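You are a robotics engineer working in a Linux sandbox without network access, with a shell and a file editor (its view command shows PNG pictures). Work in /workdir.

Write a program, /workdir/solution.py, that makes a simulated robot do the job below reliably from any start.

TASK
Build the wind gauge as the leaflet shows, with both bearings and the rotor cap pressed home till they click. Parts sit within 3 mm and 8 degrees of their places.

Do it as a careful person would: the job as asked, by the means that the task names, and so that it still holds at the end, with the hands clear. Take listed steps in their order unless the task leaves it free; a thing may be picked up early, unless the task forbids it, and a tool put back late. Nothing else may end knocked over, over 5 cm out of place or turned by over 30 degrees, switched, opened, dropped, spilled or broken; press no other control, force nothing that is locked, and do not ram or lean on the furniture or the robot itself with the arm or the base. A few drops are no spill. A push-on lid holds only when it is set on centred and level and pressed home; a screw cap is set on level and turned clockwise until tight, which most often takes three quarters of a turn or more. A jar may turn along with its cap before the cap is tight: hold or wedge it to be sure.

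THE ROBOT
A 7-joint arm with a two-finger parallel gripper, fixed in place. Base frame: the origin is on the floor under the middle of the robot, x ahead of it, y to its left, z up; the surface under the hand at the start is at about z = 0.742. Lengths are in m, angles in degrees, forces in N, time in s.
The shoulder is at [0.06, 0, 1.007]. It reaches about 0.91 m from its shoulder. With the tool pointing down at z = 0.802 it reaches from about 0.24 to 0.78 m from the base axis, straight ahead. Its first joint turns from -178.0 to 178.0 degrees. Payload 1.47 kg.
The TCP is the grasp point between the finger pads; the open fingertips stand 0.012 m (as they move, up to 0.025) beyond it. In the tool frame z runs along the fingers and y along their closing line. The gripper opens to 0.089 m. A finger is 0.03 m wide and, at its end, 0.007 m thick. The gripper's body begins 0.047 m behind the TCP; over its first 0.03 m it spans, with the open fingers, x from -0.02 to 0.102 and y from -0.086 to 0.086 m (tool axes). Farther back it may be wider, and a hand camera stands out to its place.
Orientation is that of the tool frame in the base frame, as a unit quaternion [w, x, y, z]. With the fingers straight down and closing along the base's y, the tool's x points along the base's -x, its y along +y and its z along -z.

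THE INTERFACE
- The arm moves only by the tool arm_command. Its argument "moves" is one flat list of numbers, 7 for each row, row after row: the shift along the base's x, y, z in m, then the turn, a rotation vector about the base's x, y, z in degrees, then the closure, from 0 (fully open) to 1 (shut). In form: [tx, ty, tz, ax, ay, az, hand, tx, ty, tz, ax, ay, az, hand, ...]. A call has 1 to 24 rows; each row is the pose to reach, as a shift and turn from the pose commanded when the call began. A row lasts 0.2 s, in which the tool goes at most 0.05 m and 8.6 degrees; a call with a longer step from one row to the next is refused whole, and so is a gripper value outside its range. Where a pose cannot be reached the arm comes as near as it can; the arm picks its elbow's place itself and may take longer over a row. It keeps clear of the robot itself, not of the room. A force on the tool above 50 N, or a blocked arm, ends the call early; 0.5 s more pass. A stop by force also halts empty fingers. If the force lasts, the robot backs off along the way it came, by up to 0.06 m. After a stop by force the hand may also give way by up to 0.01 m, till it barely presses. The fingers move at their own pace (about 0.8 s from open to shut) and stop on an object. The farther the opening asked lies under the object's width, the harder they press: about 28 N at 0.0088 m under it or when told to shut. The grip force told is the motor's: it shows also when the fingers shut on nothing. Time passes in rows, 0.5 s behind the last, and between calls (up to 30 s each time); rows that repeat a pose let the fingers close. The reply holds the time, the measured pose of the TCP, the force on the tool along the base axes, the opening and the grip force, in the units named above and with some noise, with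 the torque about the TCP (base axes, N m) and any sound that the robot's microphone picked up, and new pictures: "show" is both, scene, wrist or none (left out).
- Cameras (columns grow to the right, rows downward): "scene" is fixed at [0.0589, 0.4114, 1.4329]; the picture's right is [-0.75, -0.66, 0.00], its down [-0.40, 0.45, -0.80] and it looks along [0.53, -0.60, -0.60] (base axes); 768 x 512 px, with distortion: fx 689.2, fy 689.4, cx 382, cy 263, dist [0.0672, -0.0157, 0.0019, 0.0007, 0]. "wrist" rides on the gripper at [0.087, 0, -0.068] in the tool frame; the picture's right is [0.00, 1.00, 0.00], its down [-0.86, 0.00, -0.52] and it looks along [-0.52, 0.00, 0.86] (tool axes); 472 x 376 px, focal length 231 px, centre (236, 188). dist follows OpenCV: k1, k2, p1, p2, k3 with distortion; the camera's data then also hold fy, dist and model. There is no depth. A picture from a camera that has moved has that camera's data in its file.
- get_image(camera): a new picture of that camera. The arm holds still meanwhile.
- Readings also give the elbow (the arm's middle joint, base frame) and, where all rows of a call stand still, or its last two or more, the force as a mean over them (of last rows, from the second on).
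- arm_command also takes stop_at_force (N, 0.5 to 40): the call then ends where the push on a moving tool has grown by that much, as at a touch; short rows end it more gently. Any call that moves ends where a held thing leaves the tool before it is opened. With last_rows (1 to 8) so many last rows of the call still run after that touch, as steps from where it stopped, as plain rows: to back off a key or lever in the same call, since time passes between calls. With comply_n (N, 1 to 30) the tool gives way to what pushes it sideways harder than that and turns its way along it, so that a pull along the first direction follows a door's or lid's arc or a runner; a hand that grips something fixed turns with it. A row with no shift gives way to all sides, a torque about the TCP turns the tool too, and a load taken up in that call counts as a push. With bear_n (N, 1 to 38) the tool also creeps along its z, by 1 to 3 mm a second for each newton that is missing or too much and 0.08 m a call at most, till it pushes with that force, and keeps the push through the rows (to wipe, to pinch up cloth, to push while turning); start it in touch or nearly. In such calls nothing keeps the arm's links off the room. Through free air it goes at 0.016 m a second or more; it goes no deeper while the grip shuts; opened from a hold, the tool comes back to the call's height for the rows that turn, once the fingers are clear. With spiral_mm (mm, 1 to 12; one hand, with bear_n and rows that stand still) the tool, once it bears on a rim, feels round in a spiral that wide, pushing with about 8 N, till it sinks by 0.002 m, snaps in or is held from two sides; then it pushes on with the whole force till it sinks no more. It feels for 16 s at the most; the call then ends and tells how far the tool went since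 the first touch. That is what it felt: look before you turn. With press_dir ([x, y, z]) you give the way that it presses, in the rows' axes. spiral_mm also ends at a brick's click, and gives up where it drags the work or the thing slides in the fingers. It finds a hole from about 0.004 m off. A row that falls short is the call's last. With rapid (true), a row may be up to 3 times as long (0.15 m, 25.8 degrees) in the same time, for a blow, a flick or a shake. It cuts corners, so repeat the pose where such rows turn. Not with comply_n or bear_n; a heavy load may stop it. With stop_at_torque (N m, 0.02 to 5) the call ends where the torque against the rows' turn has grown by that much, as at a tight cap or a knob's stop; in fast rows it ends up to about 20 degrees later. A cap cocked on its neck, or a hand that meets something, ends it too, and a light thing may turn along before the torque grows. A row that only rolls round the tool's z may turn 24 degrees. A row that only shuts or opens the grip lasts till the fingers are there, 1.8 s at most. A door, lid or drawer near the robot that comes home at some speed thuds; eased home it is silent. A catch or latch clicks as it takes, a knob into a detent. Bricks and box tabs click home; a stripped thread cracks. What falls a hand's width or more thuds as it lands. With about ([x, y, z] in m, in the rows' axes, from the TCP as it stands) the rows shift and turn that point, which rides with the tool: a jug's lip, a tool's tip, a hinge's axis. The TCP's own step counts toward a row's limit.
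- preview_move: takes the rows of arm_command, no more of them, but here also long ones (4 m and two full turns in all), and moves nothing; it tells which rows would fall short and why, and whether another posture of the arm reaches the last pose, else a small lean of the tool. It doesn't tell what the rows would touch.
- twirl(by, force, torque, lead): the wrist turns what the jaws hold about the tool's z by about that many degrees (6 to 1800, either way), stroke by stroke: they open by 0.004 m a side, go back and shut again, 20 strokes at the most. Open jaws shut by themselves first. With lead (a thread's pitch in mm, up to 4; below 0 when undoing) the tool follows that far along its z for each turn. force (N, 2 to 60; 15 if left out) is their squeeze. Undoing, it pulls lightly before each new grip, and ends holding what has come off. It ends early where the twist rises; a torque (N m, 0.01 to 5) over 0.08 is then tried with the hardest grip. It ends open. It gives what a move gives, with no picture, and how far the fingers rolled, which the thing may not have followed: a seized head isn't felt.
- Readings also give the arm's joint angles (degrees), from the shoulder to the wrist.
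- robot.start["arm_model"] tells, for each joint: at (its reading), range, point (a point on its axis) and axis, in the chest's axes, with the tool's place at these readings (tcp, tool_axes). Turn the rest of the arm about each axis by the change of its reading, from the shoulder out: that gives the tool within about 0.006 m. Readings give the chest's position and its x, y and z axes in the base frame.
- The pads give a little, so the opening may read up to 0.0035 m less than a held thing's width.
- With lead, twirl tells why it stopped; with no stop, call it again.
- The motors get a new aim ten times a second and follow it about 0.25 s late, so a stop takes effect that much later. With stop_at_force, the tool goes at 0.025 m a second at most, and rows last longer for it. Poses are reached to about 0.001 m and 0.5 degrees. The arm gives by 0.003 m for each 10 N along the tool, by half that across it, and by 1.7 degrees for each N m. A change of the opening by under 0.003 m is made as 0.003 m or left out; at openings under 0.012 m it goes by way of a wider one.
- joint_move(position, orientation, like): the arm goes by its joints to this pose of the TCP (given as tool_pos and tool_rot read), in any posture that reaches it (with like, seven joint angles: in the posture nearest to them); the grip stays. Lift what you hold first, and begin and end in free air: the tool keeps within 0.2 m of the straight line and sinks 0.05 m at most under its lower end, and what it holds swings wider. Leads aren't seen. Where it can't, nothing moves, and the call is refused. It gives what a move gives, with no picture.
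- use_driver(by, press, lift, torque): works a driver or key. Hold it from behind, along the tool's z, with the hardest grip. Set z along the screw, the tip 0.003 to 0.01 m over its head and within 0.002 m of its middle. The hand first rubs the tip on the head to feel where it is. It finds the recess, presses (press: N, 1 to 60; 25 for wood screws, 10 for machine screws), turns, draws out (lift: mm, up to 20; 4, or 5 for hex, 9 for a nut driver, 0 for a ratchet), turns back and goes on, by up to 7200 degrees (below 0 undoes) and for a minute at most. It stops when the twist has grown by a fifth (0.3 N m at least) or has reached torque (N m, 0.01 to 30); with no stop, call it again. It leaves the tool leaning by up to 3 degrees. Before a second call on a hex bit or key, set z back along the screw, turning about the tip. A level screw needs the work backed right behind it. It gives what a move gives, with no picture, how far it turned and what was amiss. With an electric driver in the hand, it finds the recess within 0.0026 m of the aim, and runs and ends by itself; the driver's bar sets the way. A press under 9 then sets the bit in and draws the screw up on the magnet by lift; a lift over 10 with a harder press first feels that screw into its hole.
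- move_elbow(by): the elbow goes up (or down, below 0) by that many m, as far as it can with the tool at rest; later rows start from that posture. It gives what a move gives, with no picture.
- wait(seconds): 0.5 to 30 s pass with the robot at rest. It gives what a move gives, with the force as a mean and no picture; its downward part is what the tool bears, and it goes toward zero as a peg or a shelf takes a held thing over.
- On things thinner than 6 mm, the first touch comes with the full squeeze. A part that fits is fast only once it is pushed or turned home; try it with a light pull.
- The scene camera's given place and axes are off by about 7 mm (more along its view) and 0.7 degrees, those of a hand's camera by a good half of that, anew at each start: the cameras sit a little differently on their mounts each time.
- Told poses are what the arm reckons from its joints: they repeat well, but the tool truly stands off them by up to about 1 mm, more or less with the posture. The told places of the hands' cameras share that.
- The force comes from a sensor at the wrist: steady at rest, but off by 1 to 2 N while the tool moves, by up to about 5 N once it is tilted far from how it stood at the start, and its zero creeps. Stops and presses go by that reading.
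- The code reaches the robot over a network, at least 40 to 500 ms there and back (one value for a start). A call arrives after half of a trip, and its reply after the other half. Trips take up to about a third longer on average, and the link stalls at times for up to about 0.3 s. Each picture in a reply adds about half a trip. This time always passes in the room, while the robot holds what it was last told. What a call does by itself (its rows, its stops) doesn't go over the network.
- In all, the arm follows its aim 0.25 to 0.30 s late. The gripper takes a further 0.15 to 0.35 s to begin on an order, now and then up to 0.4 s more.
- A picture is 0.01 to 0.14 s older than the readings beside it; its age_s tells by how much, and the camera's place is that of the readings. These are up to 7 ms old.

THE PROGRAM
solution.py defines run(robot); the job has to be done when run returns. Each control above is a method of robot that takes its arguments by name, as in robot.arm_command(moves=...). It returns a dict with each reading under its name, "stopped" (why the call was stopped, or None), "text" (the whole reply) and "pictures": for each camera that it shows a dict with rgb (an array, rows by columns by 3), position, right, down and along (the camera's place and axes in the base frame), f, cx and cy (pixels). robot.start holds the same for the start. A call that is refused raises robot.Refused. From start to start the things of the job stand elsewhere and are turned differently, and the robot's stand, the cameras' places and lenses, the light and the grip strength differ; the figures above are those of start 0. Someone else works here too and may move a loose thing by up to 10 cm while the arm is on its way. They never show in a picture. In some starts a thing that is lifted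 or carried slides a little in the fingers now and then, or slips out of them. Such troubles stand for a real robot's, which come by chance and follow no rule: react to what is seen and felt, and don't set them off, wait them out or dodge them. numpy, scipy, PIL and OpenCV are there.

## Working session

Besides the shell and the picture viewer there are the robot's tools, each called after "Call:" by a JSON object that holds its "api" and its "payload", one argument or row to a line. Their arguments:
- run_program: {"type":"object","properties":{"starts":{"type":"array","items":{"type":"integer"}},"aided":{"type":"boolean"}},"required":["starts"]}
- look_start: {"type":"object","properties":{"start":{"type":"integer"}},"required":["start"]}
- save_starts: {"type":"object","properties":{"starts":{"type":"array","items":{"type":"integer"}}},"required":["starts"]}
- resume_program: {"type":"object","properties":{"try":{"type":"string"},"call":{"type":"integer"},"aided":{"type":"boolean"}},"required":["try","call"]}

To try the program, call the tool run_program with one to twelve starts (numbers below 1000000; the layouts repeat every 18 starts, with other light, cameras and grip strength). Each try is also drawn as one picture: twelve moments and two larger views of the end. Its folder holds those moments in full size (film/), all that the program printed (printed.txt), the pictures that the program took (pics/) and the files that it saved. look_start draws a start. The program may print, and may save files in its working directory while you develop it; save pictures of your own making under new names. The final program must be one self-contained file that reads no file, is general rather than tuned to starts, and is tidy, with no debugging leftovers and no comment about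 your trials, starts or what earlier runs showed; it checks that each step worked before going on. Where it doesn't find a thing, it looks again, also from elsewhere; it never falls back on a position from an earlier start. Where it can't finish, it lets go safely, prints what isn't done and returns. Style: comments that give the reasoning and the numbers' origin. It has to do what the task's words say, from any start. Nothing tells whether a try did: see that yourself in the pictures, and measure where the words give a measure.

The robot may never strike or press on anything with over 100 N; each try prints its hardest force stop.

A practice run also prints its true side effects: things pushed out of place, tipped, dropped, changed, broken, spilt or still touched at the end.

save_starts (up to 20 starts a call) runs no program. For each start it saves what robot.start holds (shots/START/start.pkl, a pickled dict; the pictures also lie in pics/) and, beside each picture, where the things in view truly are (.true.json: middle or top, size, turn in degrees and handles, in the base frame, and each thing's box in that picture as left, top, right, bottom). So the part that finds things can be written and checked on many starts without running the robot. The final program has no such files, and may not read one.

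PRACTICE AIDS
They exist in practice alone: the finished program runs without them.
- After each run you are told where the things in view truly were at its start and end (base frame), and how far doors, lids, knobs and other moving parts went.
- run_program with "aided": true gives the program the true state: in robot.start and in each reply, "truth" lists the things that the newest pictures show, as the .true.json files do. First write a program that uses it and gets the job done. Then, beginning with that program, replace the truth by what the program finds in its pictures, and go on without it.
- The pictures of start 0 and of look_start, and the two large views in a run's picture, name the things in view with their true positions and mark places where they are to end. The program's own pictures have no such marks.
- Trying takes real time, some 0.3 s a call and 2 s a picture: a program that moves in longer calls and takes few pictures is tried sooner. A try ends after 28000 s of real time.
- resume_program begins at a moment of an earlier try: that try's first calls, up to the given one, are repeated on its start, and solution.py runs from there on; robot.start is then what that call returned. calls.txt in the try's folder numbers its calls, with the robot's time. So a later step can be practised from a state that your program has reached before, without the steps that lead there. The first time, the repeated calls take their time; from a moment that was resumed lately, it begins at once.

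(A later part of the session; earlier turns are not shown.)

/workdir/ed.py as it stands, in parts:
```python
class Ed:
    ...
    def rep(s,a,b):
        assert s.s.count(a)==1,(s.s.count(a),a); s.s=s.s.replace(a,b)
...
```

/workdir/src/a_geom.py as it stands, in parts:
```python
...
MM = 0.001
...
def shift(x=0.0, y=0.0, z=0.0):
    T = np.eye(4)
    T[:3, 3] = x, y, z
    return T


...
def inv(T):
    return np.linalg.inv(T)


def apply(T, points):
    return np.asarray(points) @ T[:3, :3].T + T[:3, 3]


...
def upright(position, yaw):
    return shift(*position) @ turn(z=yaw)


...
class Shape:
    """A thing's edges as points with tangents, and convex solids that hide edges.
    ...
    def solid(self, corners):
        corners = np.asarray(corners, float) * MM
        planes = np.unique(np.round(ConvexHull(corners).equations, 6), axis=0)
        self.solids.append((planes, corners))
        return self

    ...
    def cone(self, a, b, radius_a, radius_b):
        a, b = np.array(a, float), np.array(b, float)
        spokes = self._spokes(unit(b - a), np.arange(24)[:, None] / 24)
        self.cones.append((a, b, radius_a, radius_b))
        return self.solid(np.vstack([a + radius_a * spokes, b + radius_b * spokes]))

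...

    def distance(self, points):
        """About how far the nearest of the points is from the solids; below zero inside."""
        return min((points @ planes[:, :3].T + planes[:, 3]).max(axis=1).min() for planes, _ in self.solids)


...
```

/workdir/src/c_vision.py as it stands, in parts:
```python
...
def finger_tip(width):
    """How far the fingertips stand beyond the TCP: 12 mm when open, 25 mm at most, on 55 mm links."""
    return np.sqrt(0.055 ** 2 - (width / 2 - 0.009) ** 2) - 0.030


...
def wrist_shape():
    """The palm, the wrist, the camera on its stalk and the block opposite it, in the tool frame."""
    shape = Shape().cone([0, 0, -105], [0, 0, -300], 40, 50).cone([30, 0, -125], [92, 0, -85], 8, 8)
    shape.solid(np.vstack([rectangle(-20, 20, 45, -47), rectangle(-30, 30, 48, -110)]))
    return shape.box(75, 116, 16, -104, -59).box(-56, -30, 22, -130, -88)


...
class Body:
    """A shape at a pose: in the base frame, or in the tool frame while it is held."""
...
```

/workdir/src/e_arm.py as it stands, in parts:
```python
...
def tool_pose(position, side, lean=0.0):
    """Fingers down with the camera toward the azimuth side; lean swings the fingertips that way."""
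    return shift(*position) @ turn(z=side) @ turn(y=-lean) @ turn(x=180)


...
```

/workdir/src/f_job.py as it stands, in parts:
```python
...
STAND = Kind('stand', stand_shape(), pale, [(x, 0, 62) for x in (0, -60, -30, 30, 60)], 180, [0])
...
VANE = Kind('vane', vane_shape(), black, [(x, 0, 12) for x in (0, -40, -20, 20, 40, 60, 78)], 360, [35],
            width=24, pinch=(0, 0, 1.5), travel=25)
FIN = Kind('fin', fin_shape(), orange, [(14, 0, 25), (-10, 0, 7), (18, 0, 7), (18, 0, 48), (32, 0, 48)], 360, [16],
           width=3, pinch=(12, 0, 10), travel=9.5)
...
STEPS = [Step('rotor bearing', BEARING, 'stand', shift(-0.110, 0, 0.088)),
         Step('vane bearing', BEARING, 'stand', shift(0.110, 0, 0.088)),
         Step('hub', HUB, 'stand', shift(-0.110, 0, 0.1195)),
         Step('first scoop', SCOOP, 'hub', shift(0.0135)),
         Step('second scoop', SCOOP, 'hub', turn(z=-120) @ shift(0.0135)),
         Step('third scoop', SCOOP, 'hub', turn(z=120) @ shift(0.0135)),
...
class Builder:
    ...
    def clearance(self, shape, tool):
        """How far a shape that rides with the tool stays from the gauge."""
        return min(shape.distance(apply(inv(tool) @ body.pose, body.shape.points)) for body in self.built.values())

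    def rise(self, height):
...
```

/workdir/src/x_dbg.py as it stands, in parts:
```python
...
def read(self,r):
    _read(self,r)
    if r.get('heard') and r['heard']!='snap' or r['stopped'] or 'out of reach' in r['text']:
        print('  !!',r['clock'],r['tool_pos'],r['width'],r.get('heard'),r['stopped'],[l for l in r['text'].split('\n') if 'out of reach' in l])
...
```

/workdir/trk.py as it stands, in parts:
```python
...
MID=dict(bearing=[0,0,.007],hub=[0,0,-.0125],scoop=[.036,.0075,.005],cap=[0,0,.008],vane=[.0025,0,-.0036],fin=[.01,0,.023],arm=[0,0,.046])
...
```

```bash
cd /workdir && sed -n 290,540p src/f_job.py; cat src/x_dbg.py
```

```text
        if step.kind.period:
            spare -= wrap(spare, step.kind.period)
        return seat @ turn(z=spare) @ inv(held), seat[:3, 2]

    def plan_grasp(self, step, part, views):
        """The tool's pose in the part's frame: as upright as the arm's reach allows, here and at the seat."""
        kind = step.kind
        if kind is SCOOP:
            choices = [(abs(lean), 180, lean) for lean in range(-39, 40, 3)]
        elif kind is FIN:
            choices = [(abs(lean + 6), 180, lean) for lean in range(-24, 13, 3)]
            choices += [(20 + abs(lean), 0, lean) for lean in range(-12, 40, 3)]
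        elif kind is VANE:
            choices = [(lean + side ** 2 / 4, side, lean) for lean in range(0, 52, 3) for side in (0, 6, 12, 22)]
        else:
            outward = bearing_of(part.pose[:3, 3]) - yaw_of(part.pose)
            shares = {0: 0} if kind is HUB else self.clutter(part, views)
            choices = [(abs(lean - 9 * (kind is HUB)) + abs(side) / 10 + 300 * share, outward + side, lean)
                       for side, share in shares.items() for lean in range(0, 43, 3)]
            print('  clutter', np.round(list(shares.values()), 2), 'outward', round(outward), end='')  # DBG
        for _, side, lean in sorted(choices):
            # A leaning pad's corner dips, and on the vane's boss that corner has to stay near the middle.
            dip = 0.013 * abs(np.sin(np.radians(lean)))
            pinch = kind.pinch + apply(turn(z=side), [dip * (kind is VANE), 0, dip])
            grasp = tool_pose(pinch, side, lean) @ shift(z=-finger_tip(kind.width))
            ends = level(part.pose) @ grasp, self.seated(step, inv(grasp))[0]
            if any(stretch(shift(z=z) @ tool) > MOST_STRETCH for tool in ends for z in (0, 0.04)):
                continue
            if min(self.clearance(wrist_shape(), tool) for tool in ends) > 8 * MM:
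                print('  grasp', round(side), lean, [round(stretch(e), 3) for e in ends], [round(self.clearance(wrist_shape(), e), 3) for e in ends])  # DBG
                return grasp
        raise Trouble(f'the {kind.name} is out of reach')

    def pick(self, step):
        """Take a part for this step and lift it out of its holder; returns it as a held body."""
        arm, kind = self.arm, step.kind
        part, views = self.find(kind)
        truth(arm, kind.name, part.pose)  # DBG
        grasp = self.plan_grasp(step, part, views)
        self.go_over(within_reach(shift(z=0.07) @ level(part.pose) @ grasp, MOST_STRETCH))
        arm.grip(kind.width + 0.018)
        free = np.multiply((1, 1, 2), kind.period > 0)
        for heights in ((0.03, 0), (0,)):  # it may be moved until the last moment, so look before each move
            views.append(arm.look())
            fit([(part, (1.5, 1.5, 0.1, *free))], views[-1:], self.mount)
            if likeness(kind, part, views[-1:], self.mount) < 0.3:
                raise Trouble(f'the {kind.name} is not where it was')
            fit([(part, (1.5, 1.5, 1.5, *free))], views, self.mount)  # only several views tell its height
            fit([(part, (1.5, 1.5, 0.1, *free))], views[-1:], self.mount, reaches=(3, 2, 2, 1.5))
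            print('  near', round(likeness(kind, part, views[-1:], self.mount), 2), end=''); truth(arm, kind.name, part.pose)  # DBG
            for height in heights:
                arm.travel(shift(z=height) @ level(part.pose) @ grasp, stop_at_force=6)
        arm.trim(level(part.pose) @ grasp, 0.4 * MM, 3)
        arm.grip(0)
        if kind is VANE and grasp[0, 1] > np.sin(np.radians(15)):
            # So far askew the pads meet the bar and hold badly. Turn the vane in its holder and begin again.
            arm.travel(level(part.pose) @ turn(z=12) @ grasp, swing=2)
            self.let_go(kind)
            return self.pick(step)
        if abs(arm.width - kind.width + 0.5 * MM) > 2 * MM:
            raise Trouble(f'the fingers did not close on the {kind.name}')
        arm.holding, self.taken_from = arm.width, level(part.pose)
        part.pose, part.held = inv(arm.tool) @ level(part.pose), True
        part.pose[1, 3] = 0  # the fingers centre it
        inhand(self, kind, part, arm.look(), 'grip')  # DBG
        return part

    def track(self, kind, part, view):
        """Measure anew how a part sits in the fingers, out of which it may have slid by several mm.

        One camera cannot tell a shift along its line of sight, so the place across the fingers is kept.
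        The fin is seen edge-on and shows no slide at all; its depth is felt when it goes in.
        """
        pitch = {FIN: 0.2, SCOOP: 0.4}.get(kind, 1.5)
        doubt = (0.1, 0.5, 0.1 if kind is FIN else 2, 0.5, pitch, 4 if kind is HUB else 1 if kind.period else 0)
        trials = [Body(kind.shape, shift(z=slide * MM) @ part.pose @ turn(z=spin), held=True)
                  for slide in ((0,) if kind is FIN else (0, 2, 4, 6, -2))
                  for spin in ((0, -6, 6) if kind is HUB else (0,))]
        scores = []
        for trial in trials:
            fit([(trial, doubt)], [view], self.mount, self.built.values(), reaches=(3, 3, 2, 2, 1.5, 1.5))
            moved = np.linalg.norm(trial.middle() - part.middle())
            scores.append(support(trial, [view], self.mount, self.built.values()) - 0.01 * moved / MM)
        best = trials[np.argmax(scores)]  # DBG
        print('   held', ((best.middle() - part.middle()) * 1000).round(1), rotvec(best.pose @ inv(part.pose)).round(1), round(max(scores), 2), end='')  # DBG
        part.pose = trials[np.argmax(scores)].pose
        inhand(self, kind, part, view, 'over')  # DBG

    # ---- setting it in

    def line_up(self, step, part):
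        """Hover over the seat, measuring part and seat in the same pictures; False if the seat has gone."""
        views = []
        for gap in (0.02, 0.006):
            goal, axis = self.seated(step, part.pose)
            self.go_over(shift(*axis * (step.kind.travel + gap)) @ goal)
            views.append(self.arm.look())
            if not self.refit_gauge(views, step.parent, [part]):
                return False
            self.track(step.kind, part, views[-1])
        return True

    def insert(self, kind, goal, axis):
        """Feel the part into its seat; True if it went all the way."""
        arm = self.arm
        start = shift(*axis * (kind.travel + (4 if kind is FIN else 2) * MM)) @ goal
        arm.travel(start)
        arm.trim(start)
        arm.rest(4)
        free = arm.force
        out = ''  # DBG
        stuck, deepest = 0, np.inf
        for _ in range(60):
            force = arm.force - free
            push = force @ axis
            side = force - push * axis
            miss = (arm.tool - goal)[:3, 3]
            left = miss @ axis
            out += f' {np.round(miss / MM, 1)}F{force.round(1)}' if np.linalg.norm(force) > 1.2 else ' .'  # DBG
            if push > 3 and left < 1.5 * MM:
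                print('  in', out)  # DBG
                return True
            stuck += push > 2.5
            if left < deepest - 0.3 * MM:
                stuck, deepest = 0, left
            if stuck > 4 or left < -8 * MM:
                break
            give = unit(side) * min(0.35 * MM * max(np.linalg.norm(side) - 0.4, 0), 0.7 * MM)
            entered = kind.travel - left > 3 * MM
            down = np.clip(left, 1.2 * MM, 4 * MM) if entered and push < 1 else 1.2 * MM
            arm.nudge(give - axis * (down if push < 3 else 0))
        print('  FAILED' if left > min(kind.travel / 2, 5 * MM) else '  SHORT', out)  # DBG
        return push > 2.5 and left < min(kind.travel / 2, 5 * MM)  # a part that slid in the fingers arrives early

    def place(self, step, part):
        arm, kind = self.arm, step.kind
        arm.travel(shift(z=0.04) @ arm.aim, step=0.006)
        # The chamfers catch 1.2 mm. What the pictures leave in doubt is the place along the line of sight.
        for offset in (0, 0, 1.3, -1.3, 2.6, -2.6):
            if not self.line_up(step, part):
                self.find_gauge_again()
                continue
            goal, axis = self.seated(step, part.pose)
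            sight = unit((goal @ arm.lens)[:3, 2] * [1, 1, 0])
            if self.insert(kind, shift(*offset * MM * sight) @ goal, axis):
                return self.release(kind)
        raise Trouble(f'the {step.name} does not go in')

    def release(self, kind):
        arm = self.arm
        arm.nudge(1.5 * MM * UP)  # takes off the push
        arm.grip(arm.width + 0.012)
        arm.travel(arm.aim @ shift(z=-0.06 if kind is FIN else -0.03), step=0.01)

    def inspect(self, step):
        """Look whether the step's part sits in its seat, and note it as built if so."""
        self.arm.grip(FULL_WIDTH)
        self.built.pop(step.name, None)
        for _ in range(2):
            part = Body(step.kind.shape, self.built[step.parent].pose @ step.seat)
            views = [self.look_at(part.middle(), 0.19, side, lean) for side, lean in ((-60, 20), (0, 5))]
            if self.refit_gauge(views, step.parent, [part]):
                break
            self.find_gauge_again()
        part.pose = seat = self.built[step.parent].pose @ step.seat
        fit([(part, (2, 2, 1, 3, 3, 5 if step.kind.period else 0))], views, self.mount, self.built.values())
        off = inv(seat) @ part.pose
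        score = likeness(step.kind, part, views, self.mount, self.built.values())
        print('  result', show(off), round(score, 2), end=''); truth(self.arm, step.kind.name, part.pose)  # DBG
        if score > 0.4 and np.linalg.norm(off[:3, 3]) < 3 * MM and tilt_of(off) < (12 if step.kind is SCOOP else 8):
            self.built[step.name] = part
        return step.name in self.built

    def press(self, step):
        """Push a bearing or the cap home with the shut fingertips; True once it has clicked."""
        arm, part = self.arm, self.built[step.name]

        def over(gap):
            top = apply(part.pose, step.kind.top * UP)
            return tool_pose(top + (finger_tip(0) + gap) * UP, bearing_of(top))

        arm.grip(0)
        self.go_over(over(0.03))
        if not self.refit_gauge([arm.look()], 'stand'):
            self.find_gauge_again()
            return False
        start = over(2 * MM)
        inward = unit((SHOULDER - start[:3, 3]) * [1, 1, 0])
        arm.travel(start, step=0.01)
        arm.rest(3)
        free = arm.force
        arm.nudge(-3 * MM * UP)
        for _ in range(20):
            force = arm.force - free
            if 'snap' in ' '.join(arm.sounds) or force[2] > 41 or (start - arm.tool)[2, 3] > 0.01:
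                break
            arm.nudge(0.15 * MM * force * [1, 1, 0] + 3 * MM * (0.2 * inward - UP))
        print('  press', force.round(0), arm.sounds, ((arm.tool - start)[:3, 3] / MM).round(1))  # DBG
        arm.travel(start, step=0.005)
        arm.travel(shift(z=0.03) @ start)
        return 'snap' in ' '.join(arm.sounds)

    def let_go(self, kind, part=None):
        """Put a part that is still held back where it came from, and take the open hand up."""
        arm = self.arm
        try:
            if arm.holding is not None:
                goal = self.taken_from @ inv(part.pose)
                self.go_over(shift(z=0.04) @ goal)
                self.insert(kind, goal, UP)
                self.release(kind)
        except Lost:
            self.places[kind].insert(0, arm.tool[:3, 3])
        if arm.closure == 1:
            arm.grip(arm.width + 0.012)
        self.rise(self.safe_height())
        arm.grip(FULL_WIDTH)

    def set_in(self, step):
        """One go at a step; True if its part then sits in its place."""
        part = None
        try:
            part = self.pick(step)
            self.place(step, part)
        except Trouble as trouble:
            print(f'{step.name}: {trouble}.')
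            dump(self)  # DBG
            if 'was found' in str(trouble): raise  # DBG
            if isinstance(trouble, Lost):
                self.places[step.kind].insert(0, self.arm.tool[:3, 3])
            self.let_go(step.kind, part)
        return part is not None and self.inspect(step)

    def do(self, step):
        self.arm.sounds = []
        if not any(self.set_in(step) for _ in range(5)):
            raise Trouble(f'the {step.name} could not be set in')
        self.places[step.kind].pop(0)
        if step.kind.top and not any(self.press(step) for _ in range(3)):
            raise Trouble(f'the {step.name} does not click home')
        self.arm.grip(FULL_WIDTH)

    def build(self):
        self.find_stand()
        for step in STEPS:
            print('==', step.name, self.arm.reply['clock'])  # DBG
            self.do(step)


import pickle
np.set_printoptions(suppress=True,linewidth=200,legacy='1.25')
def show(T): return f'{np.round(T[:3,3]*1000,1)}{np.round(rotvec(T),1)}'
MID=dict(bearing=[0,0,.007],hub=[0,0,-.0125],scoop=[.036,.0075,.005],cap=[0,0,.008],vane=[.0025,0,-.0036],fin=[.01,0,.023],arm=[0,0,.046])
def things(a,name): return [t for t in a.reply.get('truth',[]) if t['name'].endswith(name)]
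def truth(a,name,pose):
    c=apply(pose,MID[name]); ts=things(a,name)
    if ts:
        t=min(ts,key=lambda t:np.linalg.norm(c-t['centre'])); print('  T tilt',t['tilt'],'err',((c-t['centre'])*1000).round(1),round(wrap(yaw_of(pose)-t['yaw'],dict(hub=120,cap=.01,bearing=.01).get(name,360)),1))
    else: print()
def inhand(b,kind,part,view,tag):
    LOG[-1].update(kind=kind.name,held=part.pose.copy(),what=tag)
    truth(b.arm,kind.name,b.arm.tool@part.pose)
def dump(b):
    h=b.arm.holding; b.arm.holding=None; b.arm.rest(5); b.arm.look(); b.arm.holding=h
    for t in b.arm.reply.get('truth',[]):
        if any(t['name'].endswith(n) for n in [*MID,'tray']): print('      D',t['name'],t['centre'],t.get('yaw'),t.get('tilt'))
LOG=[]; B=[]
_look=Arm.look
def look(self):
    import sys
    v=_look(self); f=sys._getframe(1); v.n=len(LOG); names=[]
    while f and len(names)<5: names.append(f.f_code.co_name); f=f.f_back
    LOG.append(dict(tag='<'.join(n for n in names if n[0]!='<'),width=self.width,tool=self.tool,clock=self.reply['clock'],truth=self.reply.get('truth'),q=self.reply['joint angles'],cam=v.camera[:3,3].copy(),built={k:x.pose.copy() for k,x in B[0].built.items()}))
    return v
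Arm.look=look
_read=Arm._read
def read(self,r):
    _read(self,r)
    if r.get('heard') and r['heard']!='snap' or r['stopped'] or 'out of reach' in r['text']:
        print('  !!',r['clock'],r['tool_pos'],r['width'],r.get('heard'),r['stopped'],[l for l in r['text'].split('\n') if 'out of reach' in l])
Arm._read=read
def run(robot):
    b=Builder(robot); B.append(b)
    try: b.build(); print('DONE',b.arm.reply['clock'])
    except Trouble as e: print('TROUBLE',e)
    except Exception:
        import traceback; print('CRASH',traceback.format_exc())
    pickle.dump((LOG,b.mount),open('log.pkl','wb'))
    print('.\n'*3+'-'*3000)
```

```bash
cd /workdir && cat drop1.py t.py trk.py summ.sh ed.py dev.py slides.py; ls runs | tail -30
```

```text
def run(robot):
    b=Builder(robot); B.append(b); arm=b.arm
    rng=np.random.default_rng(int(abs(robot.start['pictures']['scene']['position'][0])*1e6))
    try:
        b.find_stand()
        for step in [STEPS[i] for i in (0,6,2,3,8,7)]:
            try:
                if step.parent!='stand': b.built[step.parent]=Body(Shape().box(0,1,1,0,1),b.built['stand'].pose@[s for s in STEPS if s.name==step.parent][0].seat)
                part=b.pick(step)
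                arm.travel(shift(z=0.04)@arm.aim,step=0.006)
                goal,axis=b.seated(step,part.pose); goal=shift(z=step.kind.travel+0.02)@goal
                h=b.safe_height(); b.rise(h)
                a,c=split_pose(arm.aim),split_pose(within_reach(at_height(goal,h),MOST_STRETCH))
                arm.travel(join_pose(a+(c-a)*rng.uniform(0.1,1)))
                arm.grip(FULL_WIDTH); arm.rest(10)
            except Trouble as e: print('TROUBLE',e); b.let_go(step.kind)
            b.built={'stand':b.built['stand']}
        b.survey(SWEEPS[0]); b.survey(SWEEPS[2])
        seen={}
        for l in LOG[-7:]:
            for t in l['truth']: seen[(t['name'],tuple(np.round(t['centre'],2)))]=t
        first=[t for l in LOG[:3] for t in l['truth']]
        for t in seen.values():
            if any(t['name'].endswith(n) for n in MID) and not any(np.linalg.norm(np.subtract(t['centre'],u['centre']))<0.004 for u in first):
                print('DROPPED',t['name'],apply(inv(b.built['stand'].pose),t['centre']).round(3),t['yaw'],t['tilt'])
                p=np.array(t['centre']); b.look_twice(p)
                for side,lean in ((-70,10),(0,0),(70,10)):
                    tool=b.viewpoint(p,0.2,side,lean); b.go_over(at_height(tool,max(tool[2,3],b.table+0.13))); arm.look()
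                LOG[-1]['target']=t
    except Exception:
        import traceback; print('CRASH',traceback.format_exc())
    pickle.dump((LOG,b.mount),open('log.pkl','wb'))
    print('.\n'*3+'-'*3000)
exec(open('trk.py').read().split("if __name")[0])
import time
def lying(kind,tilts,levels):
    out=[]
    for t in tilts:
        low=min(apply(t,c)[:,2].min() for _,c in kind.shape.solids)
        out+=[shift(z=l-low)@t for l in levels]
    return out
TILTS=dict(bearing=[turn(x=a) for a in (0,25,50,90)],cap=[turn(x=a) for a in (0,25,50,90,130,155,180)],
 hub=[turn(x=a)@turn(z=s) for a in (55,137) for s in ((0,40,80) if a<90 else (0,))],
 scoop=[turn(y=p)@turn(x=a) for a,p in ((90,8),(-90,-14))],vane=[turn(x=a) for a in (-90,90,180,-65,65)],fin=[turn(x=a) for a in (90,-90)])
for d in sorted(glob.glob('runs/018_*')):
    vs,m=loadrun(d)
    ov=[v for v in vs if v.log['tag'].startswith('look_at<survey<run')][:3]
    ta=[t for t in ov[1].log['truth'] if t['name'].endswith('arm')][0]
    st=Body(STAND.shape,upright(np.array(ta['centre'])-[0,0,.046],ta['yaw'])); table=st.pose[2,3]
    pts=apply(st.pose,st.shape.points)
    for i,v in enumerate(vs):
        t=v.log.get('target')
        if not t or t['name'].split()[-1] not in sys.argv[1:]: continue
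        kind=K[t['name'].split()[-1]]; c=np.array(t['centre'])
        rests=lying(kind,TILTS[kind.name],table+np.array([2,13,62,90])*MM)
        from scipy.spatial import cKDTree
        tree=cKDTree(pts)
        print(d[9:],kind.name,t['tilt'],end=': ')
        for nm,views,rad in (('ov',ov,0.9),('two',vs[i-4:i-2],.2),('close',vs[i-2:i+1],.05)):
            t0=time.time()
            def wanted(p): return around(c if rad<.9 else SHOULDER,rad)(p)&((p[:,2]<table+.05)|(tree.query(p,distance_upper_bound=.04)[0]<.03))
            f=locate(kind,rests,views,m,wanted,[st],(3,3,3,8,8,8))
            e=[np.linalg.norm(apply(b.pose,MID[kind.name])-c) for _,b in f]
            k=int(np.argmin(e)) if e else None
            print(nm,f'{time.time()-t0:.0f}s',[round(s,2) for s,_ in f[:4]],'#',k,*( (f'{e[k]*1000:.1f}mm',round(tilt_of(f[k][1].pose))) if e else ()),end=' | ')
        print(flush=True)
exec(open('dev.py').read()); exec(open('src/e_arm.py').read()); exec(open('src/f_job.py').read())
np.set_printoptions(suppress=True,linewidth=200,legacy='1.25')
MID=dict(bearing=[0,0,.007],hub=[0,0,-.0125],scoop=[.036,.0075,.005],cap=[0,0,.008],vane=[.0025,0,-.0036],fin=[.01,0,.023],arm=[0,0,.046])
K={k.name:k for k in (BEARING,HUB,SCOOP,CAP,VANE,FIN)}
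def ref(kind,part,v,m):
    holder=Body(Shape().box(-25,25,25,-60,{'hub':-17}.get(kind.name,-1.5)),v.tool@part.pose)
    fit([(part,(1,1,0.1,0.5,0.5,1 if kind.period else 0))],[v],m,[holder] if kind.period else [],reaches=(3,2,2,1.5))
def track(kind,part,v,m):
    res=[]
    pitch=0.7 if kind in (SCOOP,FIN) else 2
    for dz in (0,2,4,6):
        for yaw in ((0,-6,6) if kind is HUB else (0,)):
            t=Body(part.shape,shift(z=dz*MM)@part.pose@turn(z=yaw),True)
            fit([(t,(0.1,0.5,2,0.5,pitch,4 if kind is HUB else 1 if kind.period else 0))],[v],m,reaches=(3,3,2,2,1.5,1.5))
            res.append((support(t,[v],m),t))
    sc=[round(s,2) for s,_ in res]
    part.pose=max(res,key=lambda r:r[0]-0.01*np.linalg.norm(r[1].middle()-part.middle())/MM)[1].pose
    return sc
if __name__=='__main__':
  for d in sorted(glob.glob(f'runs/{sys.argv[1]}')):
    vs,m=loadrun(d); print(d)
    for v in vs:
        l=v.log
        if 'kind' not in l or (len(sys.argv)>2 and l['kind'] not in sys.argv[2:]): continue
        kind=K[l['kind']]
        if l['what']=='grip':
            part=Body(kind.shape,l['held'].copy(),True); ref(kind,part,v,m); p0=Body(kind.shape,part.pose.copy(),True); sc=[round(support(part,[v],m),2)]; cnt=0
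            print(f'{v.n:4d}',l['kind'],((part.middle()-Body(kind.shape,l['held']).middle())*1000).round(1),end=' ')
        else: sc=track(kind,part,v,m); cnt+=1
        ts=[t for t in l['truth'] if t['name'].endswith(l['kind'])]
        c=apply(v.tool@part.pose,MID[kind.name]); t=min(ts,key=lambda t:np.linalg.norm(c-t['centre']))
        if cnt==0: print('err',((c-t['centre'])*1000).round(1),sc,end=' | ')
        if cnt==3: print(((part.middle()-p0.middle())*1000).round(1),rotvec(part.pose@inv(p0.pose)).round(1),max(sc),'err',((c-t['centre'])*1000).round(1),'tilt',t['tilt'],round(tilt_of(v.tool@part.pose),1),'yaw',round(wrap(yaw_of(v.tool@part.pose)-t['yaw'],kind.period or .01),1))
#!/bin/bash
# summ.sh NNN : short story of each try
for d in runs/$1_*; do echo -n "## ${d##*start}: "; awk '/^==/{h=$0; next} /^(DONE|TROUBLE|CRASH)|^[A-Za-z ]+: |^The |^Not|!!|FAILED/{ if(h){printf "%s | ",h; h=""}; s=$0; sub(/FAILED.*/,"FAILED",s); sub(/stopped in row/,"row",s); sub(/the force on the tool changed.*/,"force",s); gsub(/ +/," ",s); printf "%s | ",substr(s,1,170)} END{print ""}' $d/printed.txt; done
class Ed:
    def __init__(s,p): s.p='/workdir/src/'+p; s.s=open(s.p).read()
    def __enter__(s): return s
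    def __exit__(s,t,*a):
        if t is None: open(s.p,'w').write(s.s)
    def rep(s,a,b):
        assert s.s.count(a)==1,(s.s.count(a),a); s.s=s.s.replace(a,b)
    def between(s,a,b,new):
        i=s.s.index(a); j=s.s.index(b,i) if b else len(s.s); s.s=s.s[:i]+new+s.s[j:]
import json,glob,os,pickle,sys
for _f in ('a_geom','b_shapes','c_vision','d_find'):
    if os.path.exists(f'/workdir/src/{_f}.py'): exec(open(f'/workdir/src/{_f}.py').read())
np.set_printoptions(precision=4,suppress=True,linewidth=170)
CAM_T=shift(0.0859,-0.0018,-0.0669); CAM_T[:3,:3]=np.array([[0,1,0],[-0.8557,0,-0.5175],[-0.5175,0,0.8557]]).T
def loadview(run,i,width=0.0888):
    p=json.load(open(f'{run}/pics/{i:03d}_wrist.json')); p['rgb']=cv2.imread(f'{run}/pics/{i:03d}_wrist.png')[...,::-1].copy()
    v=View({'pictures':{'wrist':p},'tool':None,'width':width}); v.tool=v.camera@inv(CAM_T); v.n=i
    return v
def overlay(view,bodies,mount,sc=3,crop=None,g=0.6,half=None):
    im=(255*(view.rgb[...,::-1]/255.)**g).astype(np.uint8)
    im=cv2.resize(im,None,fx=sc,fy=sc,interpolation=cv2.INTER_CUBIC)
    for b in bodies:
        _,_,px,_=visible_edges(b,view,mount,bodies)
        for p in (px+0.5)*sc-0.5: cv2.circle(im,(int(round(p[0])),int(round(p[1]))),1 if sc>=3 else 0,(0,255,0),-1)
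    if crop is not None:
        c=view.pixels(apply(inv(view.camera@mount),crop))
        h=half or 60; c=np.clip(c,h,np.array([472,376])-h).astype(int)
        im=im[int((c[1]-h)*sc):int((c[1]-h)*sc)+int(2*h*sc),int((c[0]-h)*sc):int((c[0]-h)*sc)+int(2*h*sc)].copy()
    cv2.putText(im,str(getattr(view,'n','')),(5,20),0,0.6,(0,255,255),2)
    return im
def sheet(ims,cols,f='v/a.png'):
    ims=list(ims)
    while len(ims)%cols: ims.append(ims[0]*0)
    cv2.imwrite(f,np.vstack([np.hstack(ims[i:i+cols]) for i in range(0,len(ims),cols)]))
def small(x): return shift(*x[:3])@turn(*np.degrees(x[3:]))
def show(T): return f'{np.round(T[:3,3]*1000,2)} {np.round(rotvec(T),2)}'
def loadrun(run):
    """Views of a try that saved log.pkl: list of View with .log, and the mount."""
    L,m=pickle.load(open(f'{run}/log.pkl','rb'))[:2]
    fs=sorted(glob.glob(f'{run}/pics/*_wrist.json'),key=lambda f:int(os.path.basename(f).split('_')[0]))[1:]
    vs=[]
    for l,f in zip(L,fs):
        n=int(os.path.basename(f).split('_')[0])
        p=json.load(open(f)); p['rgb']=cv2.imread(f[:-4]+'png')[...,::-1].copy()
        v=View({'pictures':{'wrist':p},'tool':l['tool'],'width':l['width']}); v.n=n; v.log=l
        assert np.linalg.norm(v.camera[:3,3]-l['cam'])<1e-3,(f,l['tag'])
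        vs.append(v)
    return vs,m
def plain(v,sc=1,g=0.8,rot=True):
    im=(255*(v.rgb[...,::-1]/255.)**g).astype(np.uint8)
    if rot: im=im[::-1,::-1]
    im=cv2.resize(im,None,fx=sc,fy=sc,interpolation=cv2.INTER_CUBIC)
    cv2.putText(im,str(v.n),(5,20),0,0.6,(0,255,255),2); return im
exec(open('dev.py').read())
for d in sorted(glob.glob(f'runs/{sys.argv[1]}_*')):
    L,m=pickle.load(open(d+'/log.pkl','rb')); prev=None
    for i,l in enumerate(L):
        if 'kind' not in l or not l['truth']: continue
        ts=[t for t in l['truth'] if t['name'].endswith(l['kind'])]
        if not ts: continue
        t=min(ts,key=lambda t:np.linalg.norm(l['tool'][:3,3]-t['centre']))
        cur=(apply(inv(l['tool']),t['centre'])*1000,t['tilt'],wrap(t['yaw']-yaw_of(l['tool']@l['held'])),l['clock'])
        if l['what']=='grip': t0=l['clock']
        elif np.linalg.norm(cur[0]-prev[0])>1.5 or abs(wrap(cur[2]-prev[2]))>2.5:
            print(d[9:],i,l['kind'],l['what'],f'{prev[3]-t0:.0f}-{cur[3]-t0:.0f}s',(cur[0]-prev[0]).round(1),'tilt',prev[1],cur[1],'dyaw',round(wrap(cur[2]-prev[2]),1))
        prev=cur
015_start110
015_start14
015_start144
015_start148
015_start149
015_start155
015_start16
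015_start17
015_start25
015_start3
015_start9
016_start16
017_start103
017_start110
017_start144
017_start16
017_start200
017_start201
017_start202
017_start203
017_start204
017_start205
017_start206
017_start9
018_start14
018_start149
018_start202
018_start204
018_start207
018_start208
```

View /workdir/start0/pics/000_scene.png

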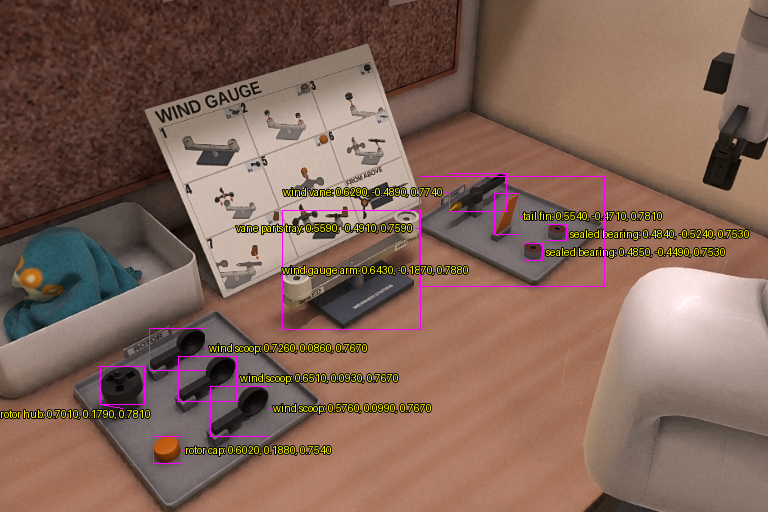

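```bash
cd /workdir && cat > t3.py <<'E'
exec(open('trk.py').read().split("if __name")[0])
for s in list(range(100,118)):
    f=sorted(glob.glob(f'shots/{s}/pics/*scene.true.json'))[0]
    T=json.load(open(f)); T=T if isinstance(T,list) else T.get('things',T)
    a=[t for t in T if t['name'].endswith('arm')][0]
    P=upright(a['centre'],a['yaw'])
    print(s,np.round(a['centre'],2),round(a['yaw']),[(t['name'][-8:],tuple(apply(inv(P),t.get('centre',t.get('top')))[:2].round(2))) for t in T if not any(t['name'].endswith(n) for n in MID)][:8])
E
python t3.py; cat kin.py
```

```text
100 [ 0.66 -0.05  0.78] -98 []
101 [ 0.65 -0.12  0.79] -94 [('rts tray', (0.29, -0.03))]
102 [0.68 0.   0.78] -91 [('rts tray', (0.3, -0.06))]
103 [0.7  0.07 0.78] -75 [('rts tray', (0.29, -0.04))]
104 [ 0.69 -0.18  0.79] -95 [('rts tray', (-0.3, -0.03))]
105 [ 0.68 -0.12  0.79] -93 []
106 [0.66 0.15 0.78] -81 [('rts tray', (-0.3, -0.03))]
107 [ 0.66 -0.19  0.8 ] -104 [('rts tray', (0.32, -0.03)), (' leaflet', (0.07, 0.22))]
108 [ 0.64 -0.19  0.79] -95 [('rts tray', (-0.3, -0.02))]
109 [ 0.65 -0.18  0.79] -98 []
110 [ 0.65 -0.08  0.78] -92 []
111 [ 0.66 -0.17  0.79] -92 [('rts tray', (-0.3, -0.03))]
112 [ 0.68 -0.    0.79] -88 [('rts tray', (0.29, -0.04))]
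113 [ 0.71 -0.06  0.79] -87 []
114 [ 0.67 -0.01  0.78] -89 [('rts tray', (-0.3, -0.02))]
115 [0.66 0.   0.79] -93 []
116 [0.69 0.03 0.78] -82 [('rts tray', (-0.3, -0.03))]
117 [ 0.64 -0.28  0.78] -99 [('rts tray', (-0.3, -0.02))]
class Kin:
    def __init__(s,start):
        m=start['arm_model']; c=np.array(start['chest position']); A=np.array(start['chest axes']).T
        s.at=np.array(m['at']); s.range=np.array(m['range'])
        s.pt=np.array(m['point'])@A.T+c; s.ax=np.array(m['axis'])@A.T
        s.ax/=np.linalg.norm(s.ax,axis=1)[:,None]
        s.tcp=A@m['tcp']+c; s.R=Rot.from_matrix(A@np.array(m['tool_axes']).T).as_matrix()
    def fk(s,q):
        R=np.eye(3); t=np.zeros(3); P=[];X=[]
        Rs=Rot.from_rotvec(s.ax*np.radians(q-s.at)[:,None]).as_matrix()
        for i in range(7):
            P.append(R@s.pt[i]+t); X.append(R@s.ax[i])
            t=t+R@(s.pt[i]-Rs[i]@s.pt[i]); R=R@Rs[i]
        return R@s.tcp+t,R@s.R,np.array(P),np.array(X)
    def ik(s,p,R,q0,it=80,minj4=12):
        q=np.array(q0,float); lo=s.range[:,0].copy(); hi=s.range[:,1].copy(); lo[3]=minj4
        for _ in range(it):
            pp,RR,P,X=s.fk(q)
            e=np.r_[p-pp,0.3*Rot.from_matrix(R@RR.T).as_rotvec()]
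            if np.linalg.norm(e)<1e-4: break
            J=np.vstack([np.cross(X,pp-P).T,0.3*X.T])
            dq=J.T@np.linalg.solve(J@J.T+1e-4*np.eye(6),e)
            dq*=min(1,0.3/np.abs(dq).max())
            q=np.clip(q+np.degrees(dq),lo,hi)
        return q,np.linalg.norm(e)
```

```bash
cd /workdir && cat > t3.py <<'E'
exec(open('trk.py').read().split("if __name")[0])
vane=Body(VANE.shape,np.eye(4)); seat=STEPS[-1].seat
pts=np.vstack([VANE.shape.points,*[c for _,c in VANE.shape.solids]])
for side in (180,0):
  for lean in range(-24,13,3):
    dip = 0.013 * abs(np.sin(np.radians(lean)))
    g=seat@tool_pose(FIN.pinch+[0,0,dip],side,lean)@shift(z=-finger_tip(FIN.width))
    print(side,lean,round(wrist_shape().distance(apply(inv(g),VANE.shape.points)),3),round(wrist_shape().distance(apply(inv(g),pts)),3))
E
python t3.py; grep -h -A3 '== fin' runs/017_*/printed.txt | grep -o 'grasp.*'; sed -n '/def wrist_shape/,/^class/p' src_old2/c_vision.py
```

```text
180 -24 0.047 0.041
180 -21 0.053 0.047
180 -18 0.059 0.054
180 -15 0.064 0.06
180 -12 0.067 0.066
180 -9 0.07 0.07
180 -6 0.073 0.073
180 -3 0.076 0.076
180 0 0.08 0.08
180 3 0.082 0.082
180 6 0.082 0.082
180 9 0.082 0.082
180 12 0.082 0.082
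0 -24 0.082 0.082
0 -21 0.082 0.082
0 -18 0.082 0.082
0 -15 0.082 0.082
0 -12 0.082 0.082
0 -9 0.082 0.082
0 -6 0.082 0.082
0 -3 0.082 0.082
0 0 0.08 0.08
0 3 0.076 0.076
0 6 0.073 0.073
0 9 0.07 0.07
0 12 0.067 0.067
grasp 0 0 [0.618, 0.632] [0.033, 0.08]
grasp 180 6 [0.618, 0.588] [0.009, 0.082]
grasp 180 -6 [0.588, 0.596] [0.009, 0.072]
grasp 180 6 [0.619, 0.591] [0.009, 0.082]
grasp 0 0 [0.632, 0.619] [0.04, 0.08]
grasp 0 6 [0.606, 0.629] [0.023, 0.072]
grasp 0 15 [0.636, 0.593] [0.032, 0.061]
grasp 0 0 [0.607, 0.614] [0.025, 0.08]
grasp 0 9 [0.626, 0.628] [0.019, 0.069]
def wrist_shape():
    """The palm, wrist and camera in the tool frame, a little larger than the task describes them."""
    shape = Shape().cone([0, 0, -85], [0, 0, -300], 52, 52)
    for xs, zs in (((-30, 40), (-47, -100)), ((55, 122), (-58, -120))):
        shape.solid([(x, y, z) for x in xs for y in (-55, 55) for z in zs])
    return shape


class View:
```

```bash
cd /workdir && cat > t3.py <<'E'
exec(open('trk.py').read().split("if __name")[0])
def old():
    shape = Shape().cone([0, 0, -85], [0, 0, -300], 52, 52)
    for xs, zs in (((-30, 40), (-47, -100)), ((55, 122), (-58, -120))):
        shape.solid([(x, y, z) for x in xs for y in (-55, 55) for z in zs])
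    return shape
O,N=old(),wrist_shape()
for d in sorted(glob.glob('runs/017_*')):
    L,m=pickle.load(open(d+'/log.pkl','rb'))
    out=[]
    for l in L:
        if 'kind' in l:
            sh={**{s.name:s.kind.shape for s in STEPS},'stand':STAND.shape}
            pts=np.vstack([apply(p,np.vstack([sh[k].points,*[c for _,c in sh[k].solids]])) for k,p in l['built'].items()])
            tool=l['tool']
            if l['what']=='grip': out.append((l['kind'][0],round(N.distance(apply(inv(tool),pts))*1000)))
            if l['what']=='grip' and l['kind']=='fin':
                P=tool@l['held']
                for lean in (-15,-6,6):
                    g=P@tool_pose(FIN.pinch,180,lean)@shift(z=-finger_tip(FIN.width))
                    out.append((lean,round(O.distance(apply(inv(g),pts))*1000),round(N.distance(apply(inv(g),pts))*1000)))
    print(d[9:],out)
E
python t3.py; grep -h -o 'grasp.*' runs/017_*/printed.txt | awk '{print $NF}' | sort | uniq -c | head
```

```text
start103 [('b', 169), ('b', 97), ('h', 164), ('s', 103), ('s', 109), ('s', 93), ('c', 130), ('v', 63), ('f', 23), (-15, -28, 6), (-6, -23, 10), (6, -4, 12)]
start110 [('b', 190), ('b', 132), ('h', 156), ('s', 111), ('s', 109), ('s', 91), ('c', 136), ('v', 110), ('f', 14), (-15, -27, -9), (-6, -10, -4), (6, 9, 14)]
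start144 [('b', 142), ('b', 200), ('h', 168), ('s', 108), ('s', 109), ('s', 87), ('c', 136), ('v', 97), ('f', 44), (-15, 8, 38), (-6, 8, 43), (6, 8, 47)]
start16 [('b', 195), ('b', 130), ('b', 50)]
start200 [('b', 132), ('b', 203), ('h', 157), ('s', 108), ('s', 109), ('s', 88), ('c', 136), ('v', 110), ('f', 14), (-15, -27, -10), (-6, -10, -4), (6, 9, 14)]
start201 [('b', 177), ('b', 107), ('h', 173), ('s', 107), ('s', 108), ('s', 88), ('c', 131), ('v', 53), ('f', 32), (-15, -27, 5), (-6, -23, 7), (6, -2, 8)]
start202 []
start203 [('b', 155), ('b', 102), ('h', 165), ('s', 91), ('s', 109), ('s', 89), ('c', 137), ('v', 59), ('f', 16), (-15, -21, 7), (-6, -20, 16), (6, -3, 18)]
start204 [('b', 199), ('b', 134)]
start205 [('b', 170), ('b', 111), ('h', 174), ('s', 109), ('s', 108), ('s', 95), ('c', 133), ('v', 40), ('f', 28), (-15, -30, -14), (-6, -21, -15), (6, 0, 5)]
start206 [('b', 161), ('b', 97), ('h', 160), ('s', 103), ('s', 109), ('s', 88), ('c', 133), ('v', 61), ('f', 18), (-15, -31, 1), (-6, -23, 4), (6, -4, 5)]
start9 [('b', 172), ('b', 103), ('h', 178), ('s', 109), ('s', 108), ('s', 95), ('c', 136), ('v', 28), ('f', 15), (-15, -19, 9), (-6, -18, 17), (6, -4, 21)]
      1 0.028]
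      1 0.04]
      2 0.051]
     14 0.052]
      2 0.053]
      6 0.056]
      2 0.058]
      1 0.059]
      1 0.05]
      1 0.061]
```

```bash
cd /workdir && python - <<'E'
from ed import Ed
with Ed('a_geom.py') as e:
    e.rep('''    def distance(self, points):''','''    def corners(self):
        return np.vstack([corners for _, corners in self.solids])

    def distance(self, points):''')
with Ed('f_job.py') as e:
    e.rep('''        return min(shape.distance(apply(inv(tool) @ body.pose, body.shape.points)) for body in self.built.values())
''','''        gauge = [apply(body.pose, np.vstack([body.shape.points, body.shape.corners()])) for body in self.built.values()]
        return shape.distance(apply(inv(tool), np.vstack(gauge)))
''')
    e.rep("for tool in ends) > 8 * MM:","for tool in ends) > 13 * MM:")
E
cat src/[a-fx]_*.py > solution.py; python -c "import solution"
```

```text
(no output)
```

Call:
{"api": "run_program", "payload": {
  "starts": [209,210,211,212,213,214,215,216,217,218,219,220],
  "aided": true
}}

```text
start 209: the program ran to its end; ended at 931 s after 486 calls; force stops 0; side effects: none; picture: runs/019_start209/film.png
truly, at the start (base frame, m): wind gauge arm middle [0.641, -0.216, 0.778], turned -94.0 degrees; rotor hub middle [0.689, 0.152, 0.771], turned -94.0 degrees; wind scoop middle [0.716, 0.059, 0.757], turned -94.0 degrees; wind scoop middle [0.641, 0.064, 0.757], turned -94.0 degrees; wind scoop middle [0.566, 0.068, 0.757], turned -94.0 degrees; wind vane middle [0.662, -0.496, 0.764], turned -90.0 degrees; tail fin middle [0.588, -0.479, 0.772], turned -90.0 degrees; sealed bearing middle [0.518, -0.459, 0.743], turned -90.0 degrees; sealed bearing middle [0.518, -0.534, 0.743], turned -90.0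 degrees; rotor cap middle [0.589, 0.158, 0.744], turned -94.0 degrees; rotor parts tray middle [0.635, 0.085, 0.749], turned -94.0 degrees
truly, at the end (base frame, m): wind gauge arm middle [0.641, -0.216, 0.778], turned -94.0 degrees; rotor hub middle [0.648, -0.106, 0.838], turned -91.0 degrees; wind scoop middle [0.654, -0.156, 0.855], turned -91.0 degrees; wind scoop middle [0.601, -0.087, 0.855], turned 149.0 degrees; wind scoop middle [0.688, -0.075, 0.855], turned 29.0 degrees; wind vane middle [0.634, -0.328, 0.831], turned -94.0 degrees; tail fin middle [0.629, -0.4, 0.873], turned -95.0 degrees; sealed bearing middle [0.648, -0.106, 0.826], turned -70.0 degrees; sealed bearing middle [0.635, -0.326, 0.826], turned -100.0 degrees; rotor cap middle [0.648, -0.106, 0.87], turned -178.0 degrees; vane parts tray middle [0.593, -0.499, 0.749], turned -90.0 degrees; wind gauge leaflet middle [0.866, -0.287, 0.865], turned -94.0 degrees
------------------------------------------------------------------------------------------------------------------------------------------------------------------------------------------------------------------------------------------------------------------------------------------------------------------------------------------------------------------------------------------------------------------------------------------------------------------------------------------------------------------------------------------------------------------------------------------------------------------------------------------------------------------------------------------------------------------------------------------------------------------------------------------------------------------------------------------------------------------------------------------------------------------------------------------------------------------------------------------------------------------------------------------------------------------------------------------------------------------------------------------------------------------------------------------------------------------------------------------------------------------------------------------------------------------------------------------------------------------------------------------------------------------------------------------------------------------------------------------------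---------------------------------------------------------------------------------------------------------------------------------------------------------------------------------------------------------------------------------------------------------------------------------------------------------------------------------------------------------------------------------------------------------------------------------------------------------------------------------------------------------------------------------------------------------------------------------------------------------------------------------------------------------------------------------------------------------------------------------------------------------------------------------------------------------------------------------------------------------------------------------------------------------------------------------------------------------------------------------------------------------------------------------------------------------------------------------------------------

start 210: the program ran to its end; ended at 844 s after 520 calls; force stops 0; side effects: none; picture: runs/019_start210/film.png
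truly, at the start (base frame, m): wind gauge arm middle [0.684, 0.004, 0.78], turned -91.0 degrees; rotor hub middle [0.713, 0.373, 0.773], turned -91.0 degrees; wind scoop middle [0.745, 0.282, 0.759], turned -91.0 degrees; wind scoop middle [0.67, 0.283, 0.759], turned -91.0 degrees; wind scoop middle [0.595, 0.284, 0.759], turned -91.0 degrees; wind vane middle [0.687, -0.278, 0.766], turned -78.0 degrees; tail fin middle [0.61, -0.277, 0.773], turned -78.0 degrees; sealed bearing middle [0.538, -0.271, 0.745], turned -78.0 degrees; sealed bearing middle [0.553, -0.344, 0.745], turned -78.0 degrees; rotor cap middle [0.614, 0.375, 0.746], turned -91.0 degrees; rotor parts tray middle [0.663, 0.304, 0.751], turned -91.0 degrees
truly, at the end (base frame, m): wind gauge arm middle [0.684, 0.004, 0.78], turned -91.0 degrees; rotor hub middle [0.686, 0.113, 0.84], turned -93.0 degrees; wind scoop middle [0.691, 0.063, 0.857], turned -93.0 degrees; wind scoop middle [0.639, 0.134, 0.857], turned 147.0 degrees; wind scoop middle [0.726, 0.143, 0.857], turned 27.0 degrees; wind vane middle [0.682, -0.109, 0.833], turned -91.0 degrees; tail fin middle [0.681, -0.181, 0.874], turned -91.0 degrees; sealed bearing middle [0.682, -0.106, 0.828], turned -73.0 degrees; rotor cap middle [0.686, 0.113, 0.871], turned -159.0 degrees; vane parts tray middle [0.619, -0.294, 0.751], turned -78.0 degrees; wind gauge leaflet middle [0.907, -0.054, 0.867], turned -91.0 degrees
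------------------------------------------------------------------------------------------------------------------------------------------------------------------------------------------------------------------------------------------------------------------------------------------------------------------------------------------------------------------------------------------------------------------------------------------------------------------------------------------------------------------------------------------------------------------------------------------------------------------------------------------------------------------------------------------------------------------------------------------------------------------------------------------------------------------------------------------------------------------------------------------------------------------------------------------------------------------------------------------------------------------------------------------------------------------------------------------------------------------------------------------------------------------------------------------------------------------------------------------------------------------------------------------------------------------------------------------------------------------------------------------------------------------------------------------------------------------------------------------------------------------------------------------------------------------------------------------------------------------------------------------------------------------------------------------------------------------------------------------------------------------------------------------------------------------------------------------------------------------------------------------------------------------------------------------------------------------------------------------------------------------------------------------------------------------------------------------------------------------------------------------------------------------------------------------------------------------------------------------------------------------------------------------------------------------------------------------------------------------------------------------------------------------------------------------------------------------------------------------------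---------------------------------------------------------------------------------------------------

start 211: the program ran to its end; ended at 928 s after 516 calls; force stops 0; side effects: none; picture: runs/019_start211/film.png
truly, at the start (base frame, m): wind gauge arm middle [0.701, 0.07, 0.783], turned -75.0 degrees; rotor hub middle [0.631, 0.434, 0.776], turned -75.0 degrees; wind scoop middle [0.686, 0.354, 0.762], turned -75.0 degrees; wind scoop middle [0.613, 0.335, 0.762], turned -75.0 degrees; wind scoop middle [0.541, 0.316, 0.762], turned -75.0 degrees; wind vane middle [0.8, -0.206, 0.769], turned -82.0 degrees; tail fin middle [0.724, -0.2, 0.776], turned -82.0 degrees; sealed bearing middle [0.652, -0.19, 0.748], turned -82.0 degrees; sealed bearing middle [0.663, -0.264, 0.748], turned -82.0 degrees; rotor cap middle [0.535, 0.409, 0.749], turned -75.0 degrees; rotor parts tray middle [0.601, 0.354, 0.754], turned -75.0 degrees
truly, at the end (base frame, m): wind gauge arm middle [0.701, 0.07, 0.783], turned -75.0 degrees; rotor hub middle [0.673, 0.176, 0.843], turned -77.0 degrees; wind scoop middle [0.691, 0.129, 0.86], turned -77.0 degrees; wind scoop middle [0.623, 0.183, 0.86], turned 163.0 degrees; wind scoop middle [0.704, 0.216, 0.86], turned 43.0 degrees; wind vane middle [0.729, -0.039, 0.836], turned -76.0 degrees; tail fin middle [0.746, -0.109, 0.877], turned -76.0 degrees; sealed bearing middle [0.728, -0.037, 0.831], turned -67.0 degrees; sealed bearing middle [0.673, 0.176, 0.831], turned -42.0 degrees; rotor cap middle [0.673, 0.176, 0.874], turned -160.0 degrees; vane parts tray middle [0.732, -0.219, 0.754], turned -82.0 degrees; wind gauge leaflet middle [0.931, 0.073, 0.869], turned -75.0 degrees
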